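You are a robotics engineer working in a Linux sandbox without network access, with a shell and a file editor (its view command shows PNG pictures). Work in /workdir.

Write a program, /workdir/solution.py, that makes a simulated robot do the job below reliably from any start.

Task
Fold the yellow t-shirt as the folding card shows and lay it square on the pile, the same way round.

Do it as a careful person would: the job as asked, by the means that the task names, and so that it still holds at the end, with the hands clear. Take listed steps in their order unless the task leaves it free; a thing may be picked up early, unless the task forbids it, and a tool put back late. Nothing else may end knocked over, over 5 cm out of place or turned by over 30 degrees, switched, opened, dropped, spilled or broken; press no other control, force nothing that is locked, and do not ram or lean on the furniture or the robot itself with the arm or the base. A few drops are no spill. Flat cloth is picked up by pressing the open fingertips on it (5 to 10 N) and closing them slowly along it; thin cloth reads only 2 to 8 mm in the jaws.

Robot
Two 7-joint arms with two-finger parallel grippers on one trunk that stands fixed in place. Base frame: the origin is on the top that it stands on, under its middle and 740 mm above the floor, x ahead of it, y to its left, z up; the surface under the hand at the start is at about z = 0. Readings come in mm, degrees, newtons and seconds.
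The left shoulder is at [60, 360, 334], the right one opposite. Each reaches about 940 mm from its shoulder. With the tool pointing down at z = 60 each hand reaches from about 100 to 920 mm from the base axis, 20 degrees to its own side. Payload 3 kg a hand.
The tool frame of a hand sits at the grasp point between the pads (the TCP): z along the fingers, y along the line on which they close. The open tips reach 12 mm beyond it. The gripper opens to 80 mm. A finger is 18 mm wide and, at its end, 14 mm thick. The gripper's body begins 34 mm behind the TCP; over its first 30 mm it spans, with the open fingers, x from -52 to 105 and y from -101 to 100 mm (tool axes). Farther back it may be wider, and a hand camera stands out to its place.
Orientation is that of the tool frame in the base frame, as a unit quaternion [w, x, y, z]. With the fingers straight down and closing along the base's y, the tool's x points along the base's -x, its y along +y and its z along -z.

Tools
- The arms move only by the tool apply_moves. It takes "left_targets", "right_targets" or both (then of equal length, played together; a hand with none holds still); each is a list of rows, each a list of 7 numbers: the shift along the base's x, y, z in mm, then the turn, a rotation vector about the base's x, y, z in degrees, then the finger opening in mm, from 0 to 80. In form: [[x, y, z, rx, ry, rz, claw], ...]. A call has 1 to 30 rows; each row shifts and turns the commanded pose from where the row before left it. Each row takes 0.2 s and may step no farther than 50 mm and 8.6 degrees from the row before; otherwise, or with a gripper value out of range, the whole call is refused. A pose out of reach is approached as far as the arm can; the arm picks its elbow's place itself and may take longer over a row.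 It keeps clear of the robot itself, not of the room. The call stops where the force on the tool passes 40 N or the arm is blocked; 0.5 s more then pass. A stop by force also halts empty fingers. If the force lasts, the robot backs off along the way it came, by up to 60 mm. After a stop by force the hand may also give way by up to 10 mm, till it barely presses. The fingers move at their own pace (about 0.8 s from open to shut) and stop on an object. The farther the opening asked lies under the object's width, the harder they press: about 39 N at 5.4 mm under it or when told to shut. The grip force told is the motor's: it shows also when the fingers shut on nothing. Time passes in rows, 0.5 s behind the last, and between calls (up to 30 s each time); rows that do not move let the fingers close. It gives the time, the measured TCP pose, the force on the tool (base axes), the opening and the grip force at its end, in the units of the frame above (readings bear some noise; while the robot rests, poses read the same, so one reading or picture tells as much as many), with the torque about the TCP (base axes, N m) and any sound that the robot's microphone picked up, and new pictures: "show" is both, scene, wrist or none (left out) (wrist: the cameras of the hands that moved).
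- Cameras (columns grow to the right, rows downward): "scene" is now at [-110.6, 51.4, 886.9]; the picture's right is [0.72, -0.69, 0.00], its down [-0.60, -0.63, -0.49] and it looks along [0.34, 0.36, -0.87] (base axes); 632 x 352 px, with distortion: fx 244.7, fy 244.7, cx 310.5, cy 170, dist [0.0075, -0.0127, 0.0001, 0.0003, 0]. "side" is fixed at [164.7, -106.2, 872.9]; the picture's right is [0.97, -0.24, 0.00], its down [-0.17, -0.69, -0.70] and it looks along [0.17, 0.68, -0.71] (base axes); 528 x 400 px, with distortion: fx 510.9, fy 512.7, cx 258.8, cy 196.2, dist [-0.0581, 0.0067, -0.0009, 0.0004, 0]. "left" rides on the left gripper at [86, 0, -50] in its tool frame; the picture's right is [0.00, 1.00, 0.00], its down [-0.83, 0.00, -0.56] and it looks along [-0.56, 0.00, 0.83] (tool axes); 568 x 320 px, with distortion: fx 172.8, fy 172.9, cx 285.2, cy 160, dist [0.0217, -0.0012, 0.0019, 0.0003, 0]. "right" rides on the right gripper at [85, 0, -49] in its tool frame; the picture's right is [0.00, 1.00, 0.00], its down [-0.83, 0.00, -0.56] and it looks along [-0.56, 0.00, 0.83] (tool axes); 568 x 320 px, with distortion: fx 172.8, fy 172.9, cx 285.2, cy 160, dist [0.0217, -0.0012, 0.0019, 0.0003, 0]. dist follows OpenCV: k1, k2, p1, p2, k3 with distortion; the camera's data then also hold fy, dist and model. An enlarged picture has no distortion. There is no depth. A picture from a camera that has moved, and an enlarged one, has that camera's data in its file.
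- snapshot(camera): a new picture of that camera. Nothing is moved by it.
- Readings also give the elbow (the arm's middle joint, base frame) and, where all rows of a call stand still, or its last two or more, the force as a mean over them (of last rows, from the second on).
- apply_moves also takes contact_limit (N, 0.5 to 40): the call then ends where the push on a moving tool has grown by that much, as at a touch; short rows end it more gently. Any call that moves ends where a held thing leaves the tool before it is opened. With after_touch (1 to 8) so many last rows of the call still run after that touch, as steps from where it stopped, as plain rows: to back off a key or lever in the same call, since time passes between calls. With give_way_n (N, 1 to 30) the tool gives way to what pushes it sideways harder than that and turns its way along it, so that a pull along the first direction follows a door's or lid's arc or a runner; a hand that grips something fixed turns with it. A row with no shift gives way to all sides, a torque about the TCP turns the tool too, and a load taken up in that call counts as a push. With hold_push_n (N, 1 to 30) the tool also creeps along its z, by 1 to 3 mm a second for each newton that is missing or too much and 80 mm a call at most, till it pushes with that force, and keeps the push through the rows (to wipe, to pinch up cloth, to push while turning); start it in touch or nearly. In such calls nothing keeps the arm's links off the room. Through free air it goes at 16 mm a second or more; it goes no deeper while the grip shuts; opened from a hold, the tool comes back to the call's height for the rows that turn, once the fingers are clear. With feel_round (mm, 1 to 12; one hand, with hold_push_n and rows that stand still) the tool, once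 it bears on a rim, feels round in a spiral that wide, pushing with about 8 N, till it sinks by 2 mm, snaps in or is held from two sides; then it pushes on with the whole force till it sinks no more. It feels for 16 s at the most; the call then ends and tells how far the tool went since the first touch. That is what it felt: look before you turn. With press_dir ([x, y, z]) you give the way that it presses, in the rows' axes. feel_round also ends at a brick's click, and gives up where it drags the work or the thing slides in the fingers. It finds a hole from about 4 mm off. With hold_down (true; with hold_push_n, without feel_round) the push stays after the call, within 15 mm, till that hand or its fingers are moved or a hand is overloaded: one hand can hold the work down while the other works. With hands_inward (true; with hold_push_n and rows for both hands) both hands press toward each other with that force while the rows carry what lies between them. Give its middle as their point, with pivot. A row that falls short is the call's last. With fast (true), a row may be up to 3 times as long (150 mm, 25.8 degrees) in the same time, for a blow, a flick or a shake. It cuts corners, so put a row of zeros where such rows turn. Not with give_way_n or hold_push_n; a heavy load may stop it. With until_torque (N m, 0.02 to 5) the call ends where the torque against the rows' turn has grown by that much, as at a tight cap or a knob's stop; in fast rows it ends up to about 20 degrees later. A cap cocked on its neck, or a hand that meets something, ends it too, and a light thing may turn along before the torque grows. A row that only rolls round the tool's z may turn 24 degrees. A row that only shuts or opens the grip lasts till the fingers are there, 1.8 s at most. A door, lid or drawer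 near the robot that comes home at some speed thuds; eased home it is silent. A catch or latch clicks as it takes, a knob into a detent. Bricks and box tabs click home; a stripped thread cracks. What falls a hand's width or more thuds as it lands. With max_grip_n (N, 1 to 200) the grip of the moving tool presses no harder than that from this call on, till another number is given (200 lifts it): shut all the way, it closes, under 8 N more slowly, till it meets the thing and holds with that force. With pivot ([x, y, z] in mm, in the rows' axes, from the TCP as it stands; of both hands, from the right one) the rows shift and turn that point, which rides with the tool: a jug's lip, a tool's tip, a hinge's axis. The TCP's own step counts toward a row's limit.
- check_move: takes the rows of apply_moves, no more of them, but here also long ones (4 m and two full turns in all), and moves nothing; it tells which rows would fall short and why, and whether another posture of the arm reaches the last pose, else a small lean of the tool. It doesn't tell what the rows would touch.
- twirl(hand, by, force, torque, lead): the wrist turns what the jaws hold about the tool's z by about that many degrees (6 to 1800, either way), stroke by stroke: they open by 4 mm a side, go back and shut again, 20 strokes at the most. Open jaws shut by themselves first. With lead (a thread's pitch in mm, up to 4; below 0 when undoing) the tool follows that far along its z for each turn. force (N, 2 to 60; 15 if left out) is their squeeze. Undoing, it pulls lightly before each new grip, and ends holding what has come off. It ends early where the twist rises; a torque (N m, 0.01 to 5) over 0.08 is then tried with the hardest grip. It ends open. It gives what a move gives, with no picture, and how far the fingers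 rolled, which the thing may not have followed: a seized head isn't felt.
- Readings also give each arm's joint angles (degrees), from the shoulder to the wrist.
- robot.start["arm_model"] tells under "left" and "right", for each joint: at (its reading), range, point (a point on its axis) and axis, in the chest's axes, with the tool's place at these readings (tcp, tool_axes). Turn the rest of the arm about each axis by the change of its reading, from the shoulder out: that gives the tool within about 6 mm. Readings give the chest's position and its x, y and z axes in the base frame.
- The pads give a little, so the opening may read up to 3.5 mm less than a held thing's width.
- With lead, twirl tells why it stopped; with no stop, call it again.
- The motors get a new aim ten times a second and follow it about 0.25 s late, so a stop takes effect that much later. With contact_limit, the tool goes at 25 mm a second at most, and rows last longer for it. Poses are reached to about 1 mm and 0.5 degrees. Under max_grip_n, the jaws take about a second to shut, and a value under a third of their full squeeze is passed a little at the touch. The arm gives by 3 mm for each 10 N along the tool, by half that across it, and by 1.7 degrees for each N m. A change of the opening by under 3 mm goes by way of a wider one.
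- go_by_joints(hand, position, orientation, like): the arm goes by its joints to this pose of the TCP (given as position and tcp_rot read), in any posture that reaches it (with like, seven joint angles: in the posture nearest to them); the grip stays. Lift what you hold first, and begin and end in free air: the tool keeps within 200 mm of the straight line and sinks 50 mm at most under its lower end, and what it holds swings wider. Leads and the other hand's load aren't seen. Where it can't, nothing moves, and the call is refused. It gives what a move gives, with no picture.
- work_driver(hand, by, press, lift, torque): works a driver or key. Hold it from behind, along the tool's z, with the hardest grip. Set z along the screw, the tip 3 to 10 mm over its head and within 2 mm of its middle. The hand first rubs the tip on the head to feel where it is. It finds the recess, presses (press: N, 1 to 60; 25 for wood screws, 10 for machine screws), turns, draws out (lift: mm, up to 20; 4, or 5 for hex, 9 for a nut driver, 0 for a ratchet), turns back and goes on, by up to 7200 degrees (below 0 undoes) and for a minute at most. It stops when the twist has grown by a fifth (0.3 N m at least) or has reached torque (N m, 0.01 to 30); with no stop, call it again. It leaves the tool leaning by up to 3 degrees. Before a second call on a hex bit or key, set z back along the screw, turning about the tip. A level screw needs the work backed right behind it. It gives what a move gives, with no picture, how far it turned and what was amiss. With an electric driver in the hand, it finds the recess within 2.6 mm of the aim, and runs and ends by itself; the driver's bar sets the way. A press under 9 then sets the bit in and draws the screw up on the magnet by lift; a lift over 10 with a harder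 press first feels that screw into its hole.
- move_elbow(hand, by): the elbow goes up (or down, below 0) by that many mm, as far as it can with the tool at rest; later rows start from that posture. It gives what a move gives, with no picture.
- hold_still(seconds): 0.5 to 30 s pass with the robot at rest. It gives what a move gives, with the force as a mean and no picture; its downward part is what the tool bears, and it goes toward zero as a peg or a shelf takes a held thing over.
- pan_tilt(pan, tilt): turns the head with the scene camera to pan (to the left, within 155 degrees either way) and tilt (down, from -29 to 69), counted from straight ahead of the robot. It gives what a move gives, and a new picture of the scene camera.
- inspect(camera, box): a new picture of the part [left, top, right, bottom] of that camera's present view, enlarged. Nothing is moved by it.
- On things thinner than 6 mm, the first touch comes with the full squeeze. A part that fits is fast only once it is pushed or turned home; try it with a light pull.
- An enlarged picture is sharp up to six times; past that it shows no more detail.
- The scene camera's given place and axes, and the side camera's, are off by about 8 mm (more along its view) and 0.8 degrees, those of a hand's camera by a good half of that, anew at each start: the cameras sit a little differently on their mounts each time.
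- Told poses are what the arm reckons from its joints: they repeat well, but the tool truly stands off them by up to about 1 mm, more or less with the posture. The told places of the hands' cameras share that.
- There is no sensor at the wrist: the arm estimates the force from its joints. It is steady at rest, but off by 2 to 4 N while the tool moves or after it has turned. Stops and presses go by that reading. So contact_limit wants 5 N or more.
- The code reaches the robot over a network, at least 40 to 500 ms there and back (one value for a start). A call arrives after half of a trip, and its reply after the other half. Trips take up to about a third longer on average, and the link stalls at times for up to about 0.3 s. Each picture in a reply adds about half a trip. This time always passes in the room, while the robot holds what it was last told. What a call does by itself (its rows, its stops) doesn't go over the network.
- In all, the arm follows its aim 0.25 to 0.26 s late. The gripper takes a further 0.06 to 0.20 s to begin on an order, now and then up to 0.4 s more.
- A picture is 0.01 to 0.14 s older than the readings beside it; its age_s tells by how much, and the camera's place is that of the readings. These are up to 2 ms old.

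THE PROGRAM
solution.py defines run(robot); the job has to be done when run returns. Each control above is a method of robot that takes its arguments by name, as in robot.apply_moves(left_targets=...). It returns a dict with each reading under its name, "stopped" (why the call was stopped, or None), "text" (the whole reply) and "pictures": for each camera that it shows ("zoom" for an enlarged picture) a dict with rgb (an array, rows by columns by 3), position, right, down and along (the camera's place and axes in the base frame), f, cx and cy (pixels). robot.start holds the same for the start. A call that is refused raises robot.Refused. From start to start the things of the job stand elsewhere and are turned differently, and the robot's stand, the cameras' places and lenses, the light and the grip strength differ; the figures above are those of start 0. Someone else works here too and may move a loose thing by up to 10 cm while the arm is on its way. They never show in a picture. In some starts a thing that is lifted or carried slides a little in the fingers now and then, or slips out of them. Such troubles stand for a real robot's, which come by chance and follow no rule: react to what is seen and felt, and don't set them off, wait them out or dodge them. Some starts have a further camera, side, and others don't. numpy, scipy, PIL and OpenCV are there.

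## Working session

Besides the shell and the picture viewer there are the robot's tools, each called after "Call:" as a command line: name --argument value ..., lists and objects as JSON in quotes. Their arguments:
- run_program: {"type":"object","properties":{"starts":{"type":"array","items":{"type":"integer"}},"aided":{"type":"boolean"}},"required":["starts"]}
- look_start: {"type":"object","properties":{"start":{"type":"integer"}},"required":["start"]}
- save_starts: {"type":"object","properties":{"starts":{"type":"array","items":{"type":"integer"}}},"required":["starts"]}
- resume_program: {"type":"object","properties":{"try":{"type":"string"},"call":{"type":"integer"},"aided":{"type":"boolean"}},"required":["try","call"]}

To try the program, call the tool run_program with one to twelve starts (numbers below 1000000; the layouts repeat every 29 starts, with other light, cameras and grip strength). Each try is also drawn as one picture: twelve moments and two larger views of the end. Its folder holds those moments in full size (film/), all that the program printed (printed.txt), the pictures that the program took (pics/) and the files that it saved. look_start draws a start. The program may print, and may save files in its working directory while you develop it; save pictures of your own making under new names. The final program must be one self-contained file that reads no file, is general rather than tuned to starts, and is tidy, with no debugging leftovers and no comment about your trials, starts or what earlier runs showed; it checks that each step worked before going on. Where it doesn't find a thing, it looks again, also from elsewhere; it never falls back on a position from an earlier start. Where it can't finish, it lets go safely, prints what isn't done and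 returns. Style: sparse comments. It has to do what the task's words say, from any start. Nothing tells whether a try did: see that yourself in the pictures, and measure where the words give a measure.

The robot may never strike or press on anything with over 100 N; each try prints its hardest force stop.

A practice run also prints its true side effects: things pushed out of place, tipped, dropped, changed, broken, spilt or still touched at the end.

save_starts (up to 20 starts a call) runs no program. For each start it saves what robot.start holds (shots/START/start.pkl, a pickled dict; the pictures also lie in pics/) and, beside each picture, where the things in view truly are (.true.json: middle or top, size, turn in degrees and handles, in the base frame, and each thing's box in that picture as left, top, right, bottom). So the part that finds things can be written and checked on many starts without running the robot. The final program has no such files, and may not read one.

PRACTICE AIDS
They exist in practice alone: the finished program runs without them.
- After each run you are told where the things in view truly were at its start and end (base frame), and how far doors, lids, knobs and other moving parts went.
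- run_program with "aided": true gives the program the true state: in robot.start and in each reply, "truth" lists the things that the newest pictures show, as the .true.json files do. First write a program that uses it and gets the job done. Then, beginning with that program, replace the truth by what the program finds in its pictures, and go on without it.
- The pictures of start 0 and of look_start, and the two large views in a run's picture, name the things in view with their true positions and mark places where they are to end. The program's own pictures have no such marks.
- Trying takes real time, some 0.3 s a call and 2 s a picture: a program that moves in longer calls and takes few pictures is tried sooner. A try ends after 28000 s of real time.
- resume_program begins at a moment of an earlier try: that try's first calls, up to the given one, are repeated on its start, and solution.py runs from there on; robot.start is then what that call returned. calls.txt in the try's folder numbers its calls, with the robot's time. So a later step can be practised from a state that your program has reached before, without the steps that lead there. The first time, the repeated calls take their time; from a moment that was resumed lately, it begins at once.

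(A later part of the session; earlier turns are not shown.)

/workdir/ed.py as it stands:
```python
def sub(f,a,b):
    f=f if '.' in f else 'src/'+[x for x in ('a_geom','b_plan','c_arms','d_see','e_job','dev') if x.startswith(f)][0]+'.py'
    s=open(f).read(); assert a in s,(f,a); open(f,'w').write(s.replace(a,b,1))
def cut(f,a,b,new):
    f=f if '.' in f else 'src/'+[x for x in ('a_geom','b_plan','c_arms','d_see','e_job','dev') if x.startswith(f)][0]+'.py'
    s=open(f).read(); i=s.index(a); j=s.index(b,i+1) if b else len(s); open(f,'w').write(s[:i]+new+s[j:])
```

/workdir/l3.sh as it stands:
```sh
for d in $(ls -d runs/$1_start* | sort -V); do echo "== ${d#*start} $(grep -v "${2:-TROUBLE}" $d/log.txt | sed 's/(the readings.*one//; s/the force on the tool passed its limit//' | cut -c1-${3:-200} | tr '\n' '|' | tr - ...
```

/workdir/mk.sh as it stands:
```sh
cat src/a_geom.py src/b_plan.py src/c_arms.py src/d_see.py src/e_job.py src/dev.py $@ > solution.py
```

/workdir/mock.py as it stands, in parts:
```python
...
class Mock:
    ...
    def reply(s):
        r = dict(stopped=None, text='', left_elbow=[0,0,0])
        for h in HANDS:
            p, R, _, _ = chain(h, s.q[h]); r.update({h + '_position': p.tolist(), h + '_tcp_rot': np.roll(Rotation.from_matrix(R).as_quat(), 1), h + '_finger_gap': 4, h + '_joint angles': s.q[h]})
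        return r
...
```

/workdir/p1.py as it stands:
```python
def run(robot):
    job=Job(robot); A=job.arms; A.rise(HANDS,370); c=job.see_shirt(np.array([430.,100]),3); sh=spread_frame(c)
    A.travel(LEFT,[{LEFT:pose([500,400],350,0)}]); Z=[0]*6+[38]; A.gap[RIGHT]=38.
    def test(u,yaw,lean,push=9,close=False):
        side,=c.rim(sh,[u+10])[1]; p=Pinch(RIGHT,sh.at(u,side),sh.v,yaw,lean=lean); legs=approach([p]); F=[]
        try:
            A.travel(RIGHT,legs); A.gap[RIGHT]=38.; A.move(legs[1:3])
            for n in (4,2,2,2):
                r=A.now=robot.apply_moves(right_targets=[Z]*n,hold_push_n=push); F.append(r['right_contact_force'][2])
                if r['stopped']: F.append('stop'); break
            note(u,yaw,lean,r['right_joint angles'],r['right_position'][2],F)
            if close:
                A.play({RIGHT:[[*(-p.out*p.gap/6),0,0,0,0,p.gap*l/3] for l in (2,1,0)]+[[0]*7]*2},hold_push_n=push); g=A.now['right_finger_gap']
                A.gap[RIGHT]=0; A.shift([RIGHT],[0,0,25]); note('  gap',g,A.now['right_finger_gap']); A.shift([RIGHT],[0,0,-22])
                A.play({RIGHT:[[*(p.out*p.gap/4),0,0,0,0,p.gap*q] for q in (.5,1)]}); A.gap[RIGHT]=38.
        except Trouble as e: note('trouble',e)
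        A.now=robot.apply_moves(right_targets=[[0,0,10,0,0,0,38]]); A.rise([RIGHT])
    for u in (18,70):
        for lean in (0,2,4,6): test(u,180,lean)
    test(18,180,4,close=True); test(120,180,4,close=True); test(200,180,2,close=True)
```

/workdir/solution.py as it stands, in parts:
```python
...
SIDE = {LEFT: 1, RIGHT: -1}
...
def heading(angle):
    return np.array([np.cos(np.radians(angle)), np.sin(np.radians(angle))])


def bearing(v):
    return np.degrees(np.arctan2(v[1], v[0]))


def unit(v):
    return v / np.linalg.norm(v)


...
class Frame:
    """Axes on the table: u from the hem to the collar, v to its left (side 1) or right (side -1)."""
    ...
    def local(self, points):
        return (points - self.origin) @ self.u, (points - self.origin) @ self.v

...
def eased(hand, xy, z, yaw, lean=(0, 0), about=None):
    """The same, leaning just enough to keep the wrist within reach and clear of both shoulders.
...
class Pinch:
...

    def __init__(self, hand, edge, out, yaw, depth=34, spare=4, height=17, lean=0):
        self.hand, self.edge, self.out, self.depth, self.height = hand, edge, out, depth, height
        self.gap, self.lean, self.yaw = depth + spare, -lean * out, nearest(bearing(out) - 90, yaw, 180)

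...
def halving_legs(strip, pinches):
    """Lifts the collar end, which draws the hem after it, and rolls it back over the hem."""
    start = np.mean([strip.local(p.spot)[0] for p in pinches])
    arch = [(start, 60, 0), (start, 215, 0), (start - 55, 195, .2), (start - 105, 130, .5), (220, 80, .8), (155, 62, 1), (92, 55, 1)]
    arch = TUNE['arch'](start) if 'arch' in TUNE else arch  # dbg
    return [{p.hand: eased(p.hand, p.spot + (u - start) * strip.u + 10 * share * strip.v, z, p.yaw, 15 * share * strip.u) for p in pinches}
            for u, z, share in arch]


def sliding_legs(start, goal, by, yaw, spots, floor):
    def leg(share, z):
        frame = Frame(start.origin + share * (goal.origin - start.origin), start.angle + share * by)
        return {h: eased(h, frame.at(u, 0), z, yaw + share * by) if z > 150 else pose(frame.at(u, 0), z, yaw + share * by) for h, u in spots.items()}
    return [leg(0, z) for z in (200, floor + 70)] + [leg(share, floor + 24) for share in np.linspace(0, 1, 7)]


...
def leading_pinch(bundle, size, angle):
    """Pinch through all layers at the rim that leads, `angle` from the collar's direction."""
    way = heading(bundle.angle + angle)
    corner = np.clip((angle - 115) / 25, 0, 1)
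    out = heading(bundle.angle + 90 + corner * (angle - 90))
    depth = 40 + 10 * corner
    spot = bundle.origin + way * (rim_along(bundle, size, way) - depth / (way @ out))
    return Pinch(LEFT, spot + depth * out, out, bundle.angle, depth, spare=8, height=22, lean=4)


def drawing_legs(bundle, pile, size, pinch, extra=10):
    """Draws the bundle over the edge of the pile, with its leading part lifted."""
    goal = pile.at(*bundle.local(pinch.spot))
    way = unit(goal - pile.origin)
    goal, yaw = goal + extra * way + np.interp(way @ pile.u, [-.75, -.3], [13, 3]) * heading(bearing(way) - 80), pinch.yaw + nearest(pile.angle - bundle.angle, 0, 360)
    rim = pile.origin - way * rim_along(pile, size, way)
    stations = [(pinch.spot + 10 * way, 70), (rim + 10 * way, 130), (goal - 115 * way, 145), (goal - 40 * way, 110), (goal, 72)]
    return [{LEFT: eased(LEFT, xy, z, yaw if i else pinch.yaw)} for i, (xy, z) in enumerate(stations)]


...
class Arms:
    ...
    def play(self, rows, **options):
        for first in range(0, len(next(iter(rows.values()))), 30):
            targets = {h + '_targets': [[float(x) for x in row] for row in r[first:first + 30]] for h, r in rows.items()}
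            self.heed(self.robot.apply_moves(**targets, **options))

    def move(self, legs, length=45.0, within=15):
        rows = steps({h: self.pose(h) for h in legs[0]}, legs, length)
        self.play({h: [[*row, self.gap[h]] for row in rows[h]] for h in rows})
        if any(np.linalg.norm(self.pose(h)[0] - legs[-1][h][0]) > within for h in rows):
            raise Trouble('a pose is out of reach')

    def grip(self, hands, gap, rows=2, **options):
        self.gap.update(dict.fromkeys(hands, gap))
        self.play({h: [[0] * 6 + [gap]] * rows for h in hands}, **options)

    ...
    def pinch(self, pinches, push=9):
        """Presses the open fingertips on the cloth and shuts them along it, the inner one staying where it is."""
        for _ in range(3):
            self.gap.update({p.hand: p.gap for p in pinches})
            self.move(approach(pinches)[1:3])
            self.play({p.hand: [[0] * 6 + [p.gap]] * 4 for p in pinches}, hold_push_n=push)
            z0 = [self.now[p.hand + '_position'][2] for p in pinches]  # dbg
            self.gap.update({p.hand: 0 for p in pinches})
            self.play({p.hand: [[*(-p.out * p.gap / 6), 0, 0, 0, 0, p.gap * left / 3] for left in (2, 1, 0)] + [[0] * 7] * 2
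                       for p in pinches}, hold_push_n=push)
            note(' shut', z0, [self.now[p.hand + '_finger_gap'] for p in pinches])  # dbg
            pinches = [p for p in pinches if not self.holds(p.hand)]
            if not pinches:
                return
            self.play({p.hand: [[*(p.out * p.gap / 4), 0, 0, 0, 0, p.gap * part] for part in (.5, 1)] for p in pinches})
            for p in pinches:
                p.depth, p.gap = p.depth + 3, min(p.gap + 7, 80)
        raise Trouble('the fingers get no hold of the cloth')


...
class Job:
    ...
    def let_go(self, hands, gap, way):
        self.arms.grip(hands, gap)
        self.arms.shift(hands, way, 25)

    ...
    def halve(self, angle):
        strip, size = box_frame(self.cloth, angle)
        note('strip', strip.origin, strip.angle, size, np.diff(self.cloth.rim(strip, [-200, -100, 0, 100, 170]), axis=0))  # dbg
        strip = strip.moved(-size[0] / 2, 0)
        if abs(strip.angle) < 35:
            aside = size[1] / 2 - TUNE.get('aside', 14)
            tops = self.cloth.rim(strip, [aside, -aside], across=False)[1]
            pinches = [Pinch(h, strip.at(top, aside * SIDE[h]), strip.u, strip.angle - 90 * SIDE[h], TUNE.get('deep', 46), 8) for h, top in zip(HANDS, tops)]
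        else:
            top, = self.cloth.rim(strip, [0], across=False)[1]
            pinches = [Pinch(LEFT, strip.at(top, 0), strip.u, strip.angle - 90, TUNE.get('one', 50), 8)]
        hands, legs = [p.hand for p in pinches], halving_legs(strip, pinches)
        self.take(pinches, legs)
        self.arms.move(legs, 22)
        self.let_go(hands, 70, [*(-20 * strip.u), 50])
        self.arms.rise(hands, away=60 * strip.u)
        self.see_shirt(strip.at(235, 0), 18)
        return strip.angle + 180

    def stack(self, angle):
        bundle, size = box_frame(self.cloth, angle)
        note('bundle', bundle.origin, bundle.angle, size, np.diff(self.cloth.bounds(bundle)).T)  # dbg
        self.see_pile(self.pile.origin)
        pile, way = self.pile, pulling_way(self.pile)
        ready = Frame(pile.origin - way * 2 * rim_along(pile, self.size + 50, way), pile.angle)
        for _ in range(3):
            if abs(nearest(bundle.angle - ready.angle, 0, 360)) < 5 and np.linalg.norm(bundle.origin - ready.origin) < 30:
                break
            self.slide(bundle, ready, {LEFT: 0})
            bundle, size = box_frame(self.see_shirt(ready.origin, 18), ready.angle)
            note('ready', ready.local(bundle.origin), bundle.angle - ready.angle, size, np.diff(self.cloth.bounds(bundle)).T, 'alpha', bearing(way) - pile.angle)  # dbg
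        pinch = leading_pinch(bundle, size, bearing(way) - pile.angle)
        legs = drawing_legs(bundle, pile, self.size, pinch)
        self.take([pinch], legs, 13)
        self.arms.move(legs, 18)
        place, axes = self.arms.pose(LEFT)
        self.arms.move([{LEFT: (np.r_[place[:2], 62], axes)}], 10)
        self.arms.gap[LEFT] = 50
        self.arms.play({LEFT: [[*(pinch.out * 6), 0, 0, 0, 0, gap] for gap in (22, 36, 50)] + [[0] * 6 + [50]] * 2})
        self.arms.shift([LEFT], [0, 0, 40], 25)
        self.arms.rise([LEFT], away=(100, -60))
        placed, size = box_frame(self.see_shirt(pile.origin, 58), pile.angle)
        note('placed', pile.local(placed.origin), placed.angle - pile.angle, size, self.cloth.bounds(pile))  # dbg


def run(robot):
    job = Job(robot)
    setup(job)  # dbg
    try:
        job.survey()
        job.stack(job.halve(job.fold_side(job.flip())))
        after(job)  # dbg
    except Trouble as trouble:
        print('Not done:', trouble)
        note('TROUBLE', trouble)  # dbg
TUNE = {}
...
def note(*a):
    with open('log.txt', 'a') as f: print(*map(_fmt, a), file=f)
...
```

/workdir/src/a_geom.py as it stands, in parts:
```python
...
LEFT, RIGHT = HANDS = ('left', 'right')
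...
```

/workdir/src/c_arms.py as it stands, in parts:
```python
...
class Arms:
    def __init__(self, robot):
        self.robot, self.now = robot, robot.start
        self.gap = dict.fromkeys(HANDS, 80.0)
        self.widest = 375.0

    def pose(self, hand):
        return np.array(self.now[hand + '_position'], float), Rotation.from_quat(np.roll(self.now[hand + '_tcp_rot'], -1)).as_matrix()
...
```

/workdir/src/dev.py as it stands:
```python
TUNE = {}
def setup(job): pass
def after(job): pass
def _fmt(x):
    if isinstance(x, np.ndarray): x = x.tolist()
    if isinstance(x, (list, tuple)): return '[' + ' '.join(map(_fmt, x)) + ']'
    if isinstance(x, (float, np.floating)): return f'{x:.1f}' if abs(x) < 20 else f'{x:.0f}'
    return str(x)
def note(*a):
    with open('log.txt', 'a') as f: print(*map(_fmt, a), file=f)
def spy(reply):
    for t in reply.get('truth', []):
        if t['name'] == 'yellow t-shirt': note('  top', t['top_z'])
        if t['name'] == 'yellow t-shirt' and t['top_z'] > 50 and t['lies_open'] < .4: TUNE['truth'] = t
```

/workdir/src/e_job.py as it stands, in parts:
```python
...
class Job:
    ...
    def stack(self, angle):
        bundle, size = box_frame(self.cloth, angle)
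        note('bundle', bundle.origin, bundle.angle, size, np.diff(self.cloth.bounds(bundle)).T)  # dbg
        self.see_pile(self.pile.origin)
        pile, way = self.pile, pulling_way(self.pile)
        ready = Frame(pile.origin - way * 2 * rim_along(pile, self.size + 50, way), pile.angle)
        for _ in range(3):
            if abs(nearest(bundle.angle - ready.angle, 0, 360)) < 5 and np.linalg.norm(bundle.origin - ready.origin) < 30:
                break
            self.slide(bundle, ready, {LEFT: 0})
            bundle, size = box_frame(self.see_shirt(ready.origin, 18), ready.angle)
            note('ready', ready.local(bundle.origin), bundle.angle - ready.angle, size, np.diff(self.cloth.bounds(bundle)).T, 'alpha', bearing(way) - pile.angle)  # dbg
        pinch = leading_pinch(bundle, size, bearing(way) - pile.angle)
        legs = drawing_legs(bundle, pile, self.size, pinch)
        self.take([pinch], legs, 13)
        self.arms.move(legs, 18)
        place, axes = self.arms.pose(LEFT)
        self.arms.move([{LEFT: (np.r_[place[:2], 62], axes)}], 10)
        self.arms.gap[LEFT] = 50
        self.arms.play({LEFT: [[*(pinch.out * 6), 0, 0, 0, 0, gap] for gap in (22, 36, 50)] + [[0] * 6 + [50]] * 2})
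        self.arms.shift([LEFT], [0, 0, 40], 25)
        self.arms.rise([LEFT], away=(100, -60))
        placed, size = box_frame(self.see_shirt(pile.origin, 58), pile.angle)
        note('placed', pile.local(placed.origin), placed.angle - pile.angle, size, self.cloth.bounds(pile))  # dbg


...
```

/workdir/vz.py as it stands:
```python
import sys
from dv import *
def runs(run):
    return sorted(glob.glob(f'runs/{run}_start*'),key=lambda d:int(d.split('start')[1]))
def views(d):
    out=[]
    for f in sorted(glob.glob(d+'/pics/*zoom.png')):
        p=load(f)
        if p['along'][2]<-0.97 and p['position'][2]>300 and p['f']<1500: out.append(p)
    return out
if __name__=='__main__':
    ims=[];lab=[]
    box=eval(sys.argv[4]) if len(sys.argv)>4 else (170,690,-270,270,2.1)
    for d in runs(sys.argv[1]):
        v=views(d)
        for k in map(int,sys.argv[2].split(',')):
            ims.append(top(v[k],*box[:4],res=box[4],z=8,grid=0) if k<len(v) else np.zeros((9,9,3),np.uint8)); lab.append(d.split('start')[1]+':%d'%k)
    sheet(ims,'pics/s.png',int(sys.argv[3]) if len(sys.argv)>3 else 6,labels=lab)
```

Call:
resume_program --try "032_start4" --call 1

```text
start 4: the program crashed; ended at 7 s after 2 calls; force stops 0; side effects: none; picture: runs/033_start4/film.png
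truly, at the start (base frame, mm): yellow t-shirt middle [436.0, 100.0, 2.0], its own corners (two of the hem, then the upper outer ends) [[193.0, 250.0, 2.0], [217.0, -82.0, 2.0], [568.0, -143.0, 3.0], [533.0, 360.0, 3.0]], the middle of its top edge [639.0, 115.0, 2.0], 100% lying open; folding card middle [662.0, 548.0, 107.0], turned -88.0 degrees; leaflet middle [689.0, -400.0, 133.0], turned -90.0 degrees; folded red t-shirt middle [292.0, 453.0, 31.0], turned -64.0 degrees; folded blue t-shirt middle [299.0, 459.0, 10.0], turned -67.0 degrees; small wire guard middle [350.0, -310.0, 77.0], turned -90.0 degrees; black thumb nut middle [436.0, -396.0, 70.0], turned -90.0 degrees; cracked propeller middle [350.0, -310.0, 40.0], turned -70.0 degrees; exhaust fan middle [350.0, -310.0, 37.0], turned -90.0 degrees
truly, at the end (base frame, mm): yellow t-shirt middle [436.0, 100.0, 2.0], its own corners (two of the hem, then the upper outer ends) [[193.0, 250.0, 2.0], [217.0, -82.0, 2.0], [568.0, -143.0, 3.0], [533.0, 360.0, 3.0]], the middle of its top edge [639.0, 115.0, 2.0], 100% lying open; black thumb nut middle [436.0, -396.0, 70.0], turned -90.0 degrees; small wire guard middle [350.0, -310.0, 77.0], turned -90.0 degrees; cracked propeller middle [350.0, -310.0, 40.0], turned -70.0 degrees; exhaust fan middle [350.0, -310.0, 37.0], turned -90.0 degrees; black thumb nut middle [264.0, -224.0, 70.0], turned -90.0 degrees; scrap tray middle [472.0, -550.0, 13.0], turned -90.0 degrees; new propeller middle [270.0, -535.0, 13.0], turned -93.0 degrees; leaflet middle [689.0, -400.0, 133.0], turned -90.0 degrees
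Traceback (most recent call last):
  File "solution.py", line 685, in run
    job=Job(robot); A=job.arms; A.rise(HANDS,370); c=job.see_shirt(np.array([430.,100]),3); sh=spread_frame(c)
                                                     ~~~~~~~~~~~~~^^^^^^^^^^^^^^^^^^^^^^^^
  File "solution.py", line 529, in see_shirt
    self.cloth = self.find(yellow, z, 15e3, guess)
                 ~~~~~~~~~^^^^^^^^^^^^^^^^^^^^^^^^
  File "solution.py", line 519, in find
    self.picture = self.arms.look(place)
                   ~~~~~~~~~~~~~~^^^^^^^
  File "solution.py", line 359, in look
    height, width = self.robot.start['pictures'][LEFT]['rgb'].shape[:2]
                    ~~~~~~~~~~~~~~~~~~~~~~~~~~~~^^^^^^
KeyError: 'left'
```

```bash
cd /workdir; cat runs/033*/log.txt | cut -c1-200
```

```text
cat: 'runs/033*/log.txt': No such file or directory
```

```bash
cd /workdir; python - <<'E'
from ed import *
sub('c',"        self.widest = 375.0\n","        self.widest = 375.0\n        if LEFT not in robot.start['pictures']: robot.start['pictures'].update(robot.snapshot(camera=LEFT)['pictures'])  # dbg\n")
E
sh mk.sh p1.py
```

```text
(no output)
```

Call:
resume_program --try "032_start4" --call 1

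```text
start 4: the program ran to its end; ended at 158 s after 101 calls; force stops 2, the hardest at 40 N; side effects: none; picture: runs/034_start4/film.png
truly, at the start (base frame, mm): yellow t-shirt middle [436.0, 100.0, 2.0], its own corners (two of the hem, then the upper outer ends) [[193.0, 250.0, 2.0], [217.0, -82.0, 2.0], [568.0, -143.0, 3.0], [533.0, 360.0, 3.0]], the middle of its top edge [639.0, 115.0, 2.0], 100% lying open; folding card middle [662.0, 548.0, 107.0], turned -88.0 degrees; leaflet middle [689.0, -400.0, 133.0], turned -90.0 degrees; folded red t-shirt middle [292.0, 453.0, 31.0], turned -64.0 degrees; folded blue t-shirt middle [299.0, 459.0, 10.0], turned -67.0 degrees; small wire guard middle [350.0, -310.0, 77.0], turned -90.0 degrees; black thumb nut middle [436.0, -396.0, 70.0], turned -90.0 degrees; cracked propeller middle [350.0, -310.0, 40.0], turned -70.0 degrees; exhaust fan middle [350.0, -310.0, 37.0], turned -90.0 degrees
truly, at the end (base frame, mm): yellow t-shirt middle [432.0, 97.0, 3.0], its own corners (two of the hem, then the upper outer ends) [[190.0, 237.0, 2.0], [227.0, -81.0, 5.0], [543.0, -136.0, 2.0], [524.0, 355.0, 2.0]], the middle of its top edge [635.0, 112.0, 2.0], 100% lying open; black thumb nut middle [264.0, -224.0, 70.0], turned -90.0 degrees; small wire guard middle [350.0, -310.0, 77.0], turned -90.0 degrees; spinner nut middle [350.0, -310.0, 61.0], turned -90.0 degrees; cracked propeller middle [350.0, -310.0, 40.0], turned -70.0 degrees; exhaust fan middle [350.0, -310.0, 37.0], turned -90.0 degrees; folding card middle [662.0, 548.0, 107.0], turned -88.0 degrees; folded red t-shirt middle [292.0, 453.0, 31.0], turned -64.0 degrees; black thumb nut middle [436.0, -396.0, 70.0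], turned -90.0 degrees; folded blue t-shirt middle [299.0, 459.0, 10.0], turned -67.0 degrees
```

```bash
cd /workdir; cat runs/034*/log.txt | cut -c1-200
```

```text
18 180 0 [56 19.0 1.3 162 -3.8 -1.4 -123] 14.4 [1.3 13.6 6.1 1.3]
18 180 2 [55 19.6 5.4 162 10.8 -3.9 -135] 13.5 [5.9 9.4 9.4 9.1]
18 180 4 [51 20 13.7 161 33 -5.4 -153] 14.7 [7.1 8.8 8.5 8.3]
18 180 6 [44 22 23 160 50 -7.6 -168] 15.4 [8.9 8.9 8.6 8.5]
70 180 0 [51 21 0.6 157 -1.9 1.9 -130] 14.0 [10.8 9.8 21 16.9]
70 180 2 [50 21 3.7 157 6.9 -0.1 -138] 13.5 [7.4 8.0 10.6 9.7]
70 180 4 [48 21 6.8 157 18.4 -1.1 -148] 14.3 [8.9 8.8 8.6 8.5]
70 180 6 [46 22 12.3 156 35 -2.6 -162] 15.2 [8.2 7.5 8.9 9.4]
18 180 4 [52 20 12.7 162 30 -5.2 -151] 14.3 [8.7 8.8 9.0 9.1]
!! [stopped in row 5 (right hand): the force on the tool passed its limit at 40 N (the readings are from after the stop); the commanded pose is now the measured one] [[500 400 350] [-4.9 -19.0 -0.3 13
trouble stopped in row 5 (right hand): the force on the tool passed its limit at 40 N (the readings are from after the stop); the commanded pose is now the measured one
120 180 4 [44 23 4.3 152 12.9 2.9 -149] 14.3 [6.5 8.5 8.2 8.0]
  gap 3.2 3.2
200 180 2 [38 28 2.7 140 2.1 10.9 -147] 13.4 [10.1 7.5 8.0 9.9]
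  gap 3.8 3.8
!! [stopped in row 1 (right hand): the force on the tool passed its limit at 40 N (the readings are from after the stop); the commanded pose is now the measured one] [[500 400 350] [-4.9 -19.0 -0.3 13
trouble stopped in row 1 (right hand): the force on the tool passed its limit at 40 N (the readings are from after the stop); the commanded pose is now the measured one
```

```bash
cd /workdir; python - <<'E'
from ed import *
sub('b',"height=17, lean=0):","height=17, lean=3):")
cut('c',"            self.gap.update({p.hand: 0 for p in pinches})","            note(' shut'",'''            self.gap.update({p.hand: 0 for p in pinches})
            self.play({p.hand: [[*(-p.out * p.gap / 6), 0, 0, 0, 0, p.gap * left / 3] for left in (2, 1, 0)] + [[0] * 7, [0, 0, 8, 0, 0, 0, 0]]
                       for p in pinches})
''')
sub('c',"self.play({p.hand: [[*(p.out * p.gap / 4), 0, 0, 0, 0, p.gap * part] for part in (.5, 1)] for p in pinches})","self.play({p.hand: [[*(p.out * p.gap / 4), -2, 0, 0, 0, p.gap * part] for part in (.5, 1)] for p in pinches})")
sub('b',"spare=8, height=22, lean=4)","spare=8, height=24, lean=TUNE.get('scoop', 10))")
sub('b',"def drawing_legs(bundle, pile, size, pinch, extra=10):","def drawing_legs(bundle, pile, size, pinch):")
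sub('b',"goal, yaw = goal + extra * way + np.interp(way @ pile.u, [-.75, -.3], [13, 3]) * heading(bearing(way) - 80), pinch.yaw","goal, yaw = goal + 14 * heading(bearing(way) - 10), pinch.yaw")
sub('b',"def drawing_legs(bundle, pile, size, pinch):","def drawing_legs(bundle, pile, size, pinch, way):")
sub('b',"    way = unit(goal - pile.origin)\n","")
sub('e',"leading_pinch(bundle, size, bearing(way) - pile.angle)","leading_pinch(bundle, size, bearing(way) - pile.angle - 8)")
sub('e',"drawing_legs(bundle, pile, self.size, pinch)","drawing_legs(bundle, pile, self.size, pinch, way)")
sub('b',"corner = np.clip((angle - 115) / 25, 0, 1)","corner = np.clip((angle - 107) / 25, 0, 1)")
cut('b',"    arch = [(start, 60, 0)","def sliding_legs",'''    arch = [(start, 60, 0), (start, 235, 0), (start - 55, 225, .2), (start - 105, 160, .5), (220, 105, .8), (155, 72, 1), (88, 50, 1), (35, 45, 1)]
    arch = TUNE['arch'](start) if 'arch' in TUNE else arch  # dbg
    return [{p.hand: eased(p.hand, p.spot + (u - start) * strip.u + 6 * share * strip.v, z, p.yaw,
                           share * (15 * strip.u - 7 * SIDE[p.hand] * strip.v * (len(pinches) - 1))) for p in pinches} for u, z, share in arch]


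''')
sub('e',"""        self.arms.move(legs, 22)
        self.let_go(hands, 70, [*(-20 * strip.u), 50])
""","""        self.arms.move(legs[:-1], 22)
        self.arms.grip(hands, 36)
        self.arms.move(legs[-1:], 14, 40)
""")
sub('e',"TUNE.get('deep', 46)","TUNE.get('deep', 42)")
E
grep -n inspect runs/032_start8/calls.txt | tail -5; grep mount runs/032_start8/log.txt
cat > r1.py <<'E'
def resume(robot, error, pile):
    job = Job(robot); job.error = np.array(error, float); job.arms.gap = {h: robot.start[h + '_finger_gap'] for h in HANDS}
    job.pile = Frame(pile, 0); return job
def corners(job):
    if 'truth' in TUNE: note('corners', [np.round(job.pile.local(np.array(c[:2]))) for c in TUNE['truth']['corners']], 'elbow', TUNE['elbow'])
def after(job): corners(job)
E
cat > rs.py <<'E'
# usage: rs.py RUNDIR 'code'  -> builds a resume probe
import sys,re,os
L=open(f'runs/{sys.argv[1]}/log.txt').read()
e=re.search(r'mount \[(.*?)\]',L)[1].split(); p=re.search(r'pile \[(.*?)\]',L)[1].split()
open('p1.py','w').write(f"def run(robot):\n    job = resume(robot, [{','.join(e)}], [{','.join(p)}]); A = job.arms\n    try:\n        "+sys.argv[2].replace('\n','\n        ')+"\n        after(job)\n    except Trouble as e: print(e); note('TROUBLE', e)\n")
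os.system('sh mk.sh r1.py p1.py')
E
python rs.py 032_start8 "job.see_shirt(np.array([510.,165]),18); job.stack(12)"; tail -8 solution.py
```

```text
50:50 125.5 s inspect
52:52 129.2 s inspect
60:60 152.5 s inspect
72:72 176.8 s inspect
80:80 193.0 s inspect
mount [-6.2 1.5 1.9 -0.8 -0.0 -0.3] [2.8 11.0] [0.3 0.9]
    if 'truth' in TUNE: note('corners', [np.round(job.pile.local(np.array(c[:2]))) for c in TUNE['truth']['corners']], 'elbow', TUNE['elbow'])
def after(job): corners(job)
def run(robot):
    job = resume(robot, [-6.2,1.5,1.9,-0.8,-0.0,-0.3], [419,392]); A = job.arms
    try:
        job.see_shirt(np.array([510.,165]),18); job.stack(12)
        after(job)
    except Trouble as e: print(e); note('TROUBLE', e)
```

Call:
resume_program --try "032_start8" --call 60 --aided true

```text
start 8: the program ran to its end; ended at 183 s after 17 calls; force stops 0; side effects: none; picture: runs/035_start8/film.png
truly, at the start (base frame, mm): yellow t-shirt middle [436.0, 0.0, 2.0], its own corners (two of the hem, then the upper outer ends) [[193.0, 150.0, 2.0], [217.0, -182.0, 2.0], [568.0, -243.0, 3.0], [533.0, 260.0, 3.0]], the middle of its top edge [639.0, 15.0, 2.0], 100% lying open; small wire guard middle [350.0, -410.0, 77.0], turned -90.0 degrees; spinner nut middle [350.0, -410.0, 61.0], turned -90.0 degrees; black thumb nut middle [264.0, -324.0, 70.0], turned -90.0 degrees; cracked propeller middle [350.0, -410.0, 40.0], turned -70.0 degrees; exhaust fan middle [350.0, -410.0, 37.0], turned -90.0 degrees; black thumb nut middle [436.0, -496.0, 70.0], turned -90.0 degrees; folded red t-shirt middle [422.0, 392.0, 31.0], turned -78.0 degrees; folded blue t-shirt middle [432.0, 404.0, 10.0], turned -81.0 degrees; folding card middle [684.0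, 407.0, 107.0], turned -92.0 degrees; leaflet middle [689.0, -500.0, 133.0], turned -90.0 degrees
truly, at the end (base frame, mm): yellow t-shirt middle [414.0, 381.0, 54.0], its own corners (two of the hem, then the upper outer ends) [[485.0, 412.0, 46.0], [514.0, 363.0, 49.0], [409.0, 412.0, 52.0], [399.0, 474.0, 30.0]], the middle of its top edge [511.0, 394.0, 43.0], 28% lying open; small wire guard middle [350.0, -410.0, 77.0], turned -90.0 degrees; black thumb nut middle [436.0, -496.0, 70.0], turned -90.0 degrees; spinner nut middle [350.0, -410.0, 61.0], turned -90.0 degrees; cracked propeller middle [350.0, -410.0, 40.0], turned -70.0 degrees; exhaust fan middle [350.0, -410.0, 37.0], turned -90.0 degrees; folded red t-shirt middle [428.0, 379.0, 31.0], turned -80.0 degrees; black thumb nut middle [264.0, -324.0, 70.0], turned -90.0 degrees; folding card middle [684.0, 407.0, 107.0], turned -92.0 degrees; folded blue t-shirt middle [437.0, 393.0, 10.0], turned -82.0 degrees; leaflet middle [689.0, -500.0, 133.0], turned -90.0 degrees
```

```bash
cd /workdir; sh l3.sh 035 'TROUBLE\|^pile'; python vs.py 035 all bundle,placed 2 300
```

```text
== 8  top 44|bundle [502 182] 11.3 [210 191] [[210 197]]|top 44|shut [19] [6.7]|top 80|placed [0.9 -12.2] -3 [209 198] [[-107 104] [-114 90]]|corners [[-84 90] [-107 -102] [87 -117] [94 84]] elbow 388|
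```

View /workdir/pics/s.png

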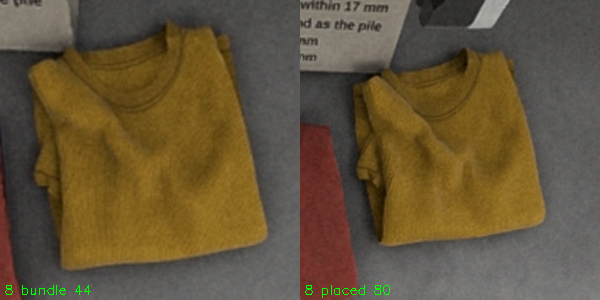

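```bash
cd /workdir; python - <<'E'
from ed import *
sub('e',"self.size + 50, way)","self.size + 85, way)")
sub('e',"        self.arms.gap[LEFT] = 50\n","        note('lower', self.arms.now['left_contact_force'])  # dbg\n        self.arms.gap[LEFT] = 50\n")
sub('e',"np.r_[place[:2], 62]","np.r_[place[:2], 64]")
E
python mock.py 3 26 2 8 12 4 14 19 9; sh mk.sh r1.py
```

```text
Traceback (most recent call last):
  File "/workdir/mock.py", line 74, in <module>
    r = Mock(n); j = Dry(r); j.survey(); j.stack(j.halve(j.fold_side(j.flip())))
                                         ~~~~~~~^^^^^^^^^^^^^^^^^^^^^^^^^^^^^^^^
  File "/workdir/mock.py", line 71, in stack
    def stack(s, a): s.robot.stage = 'stack'; return super().stack(a)
                                                     ~~~~~~~~~~~~~^^^
  File "<string>", line 149, in stack
KeyError: 'left_contact_force'
```

```bash
cd /workdir; sed -i "s/left_elbow=\[0,0,0\])/left_elbow=[0,0,0], left_contact_force=[0,0,0])/" mock.py; python mock.py 3 26 2 8 12 4 14 19 9; sh mk.sh r1.py
```

```text
3 [   0. -100.] a 96 {'stackl': 10} flip lwallJ=9 lpile=13 lpole=-7 rcard=3 lreach=-10 | side lwallJ=8 lpole=4 | stack lwallJ=7 lpile=6 lwall=7
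26 [   0. -100.] a 90 {'stackl': 10} flip lwallJ=9 lpole=-7 rcard=7 lreach=-10 | side lwallJ=8 lpole=4 | stack lwallJ=-11 lpile=6 lwall=-11
2 [0. 0.] a 140 {'stackl': 10} flip rjoint=5 | halve lcard=1 | stack lwall=-5
8 [0. 0.] a 100 {'stackl': 10} flip rjoint=5 | stack lpile=6 | stackS clothcard=9
12 [0. 0.] a 135 {'stackl': 10} flip rjoint=5 | stack lwall=-15
4 [  0. 100.] a 103 {'stackl': 10} side rpole=13 | stack lpile=6
14 [  0. 200.] a 127 {'stackl': 10} flip rpole=14 | halve arms=11 lcard=-7 | stack lreach=-7
19 [  0. 200.] a 132 {'stackl': 10} flip rpole=14 | halve arms=11 | stack lreach=-6
9 [  0. 300.] a 120 {'halver': 12, 'stackl': 10} flip arms=8 | halve rfrontJ=-4 | stack lpile=7
```

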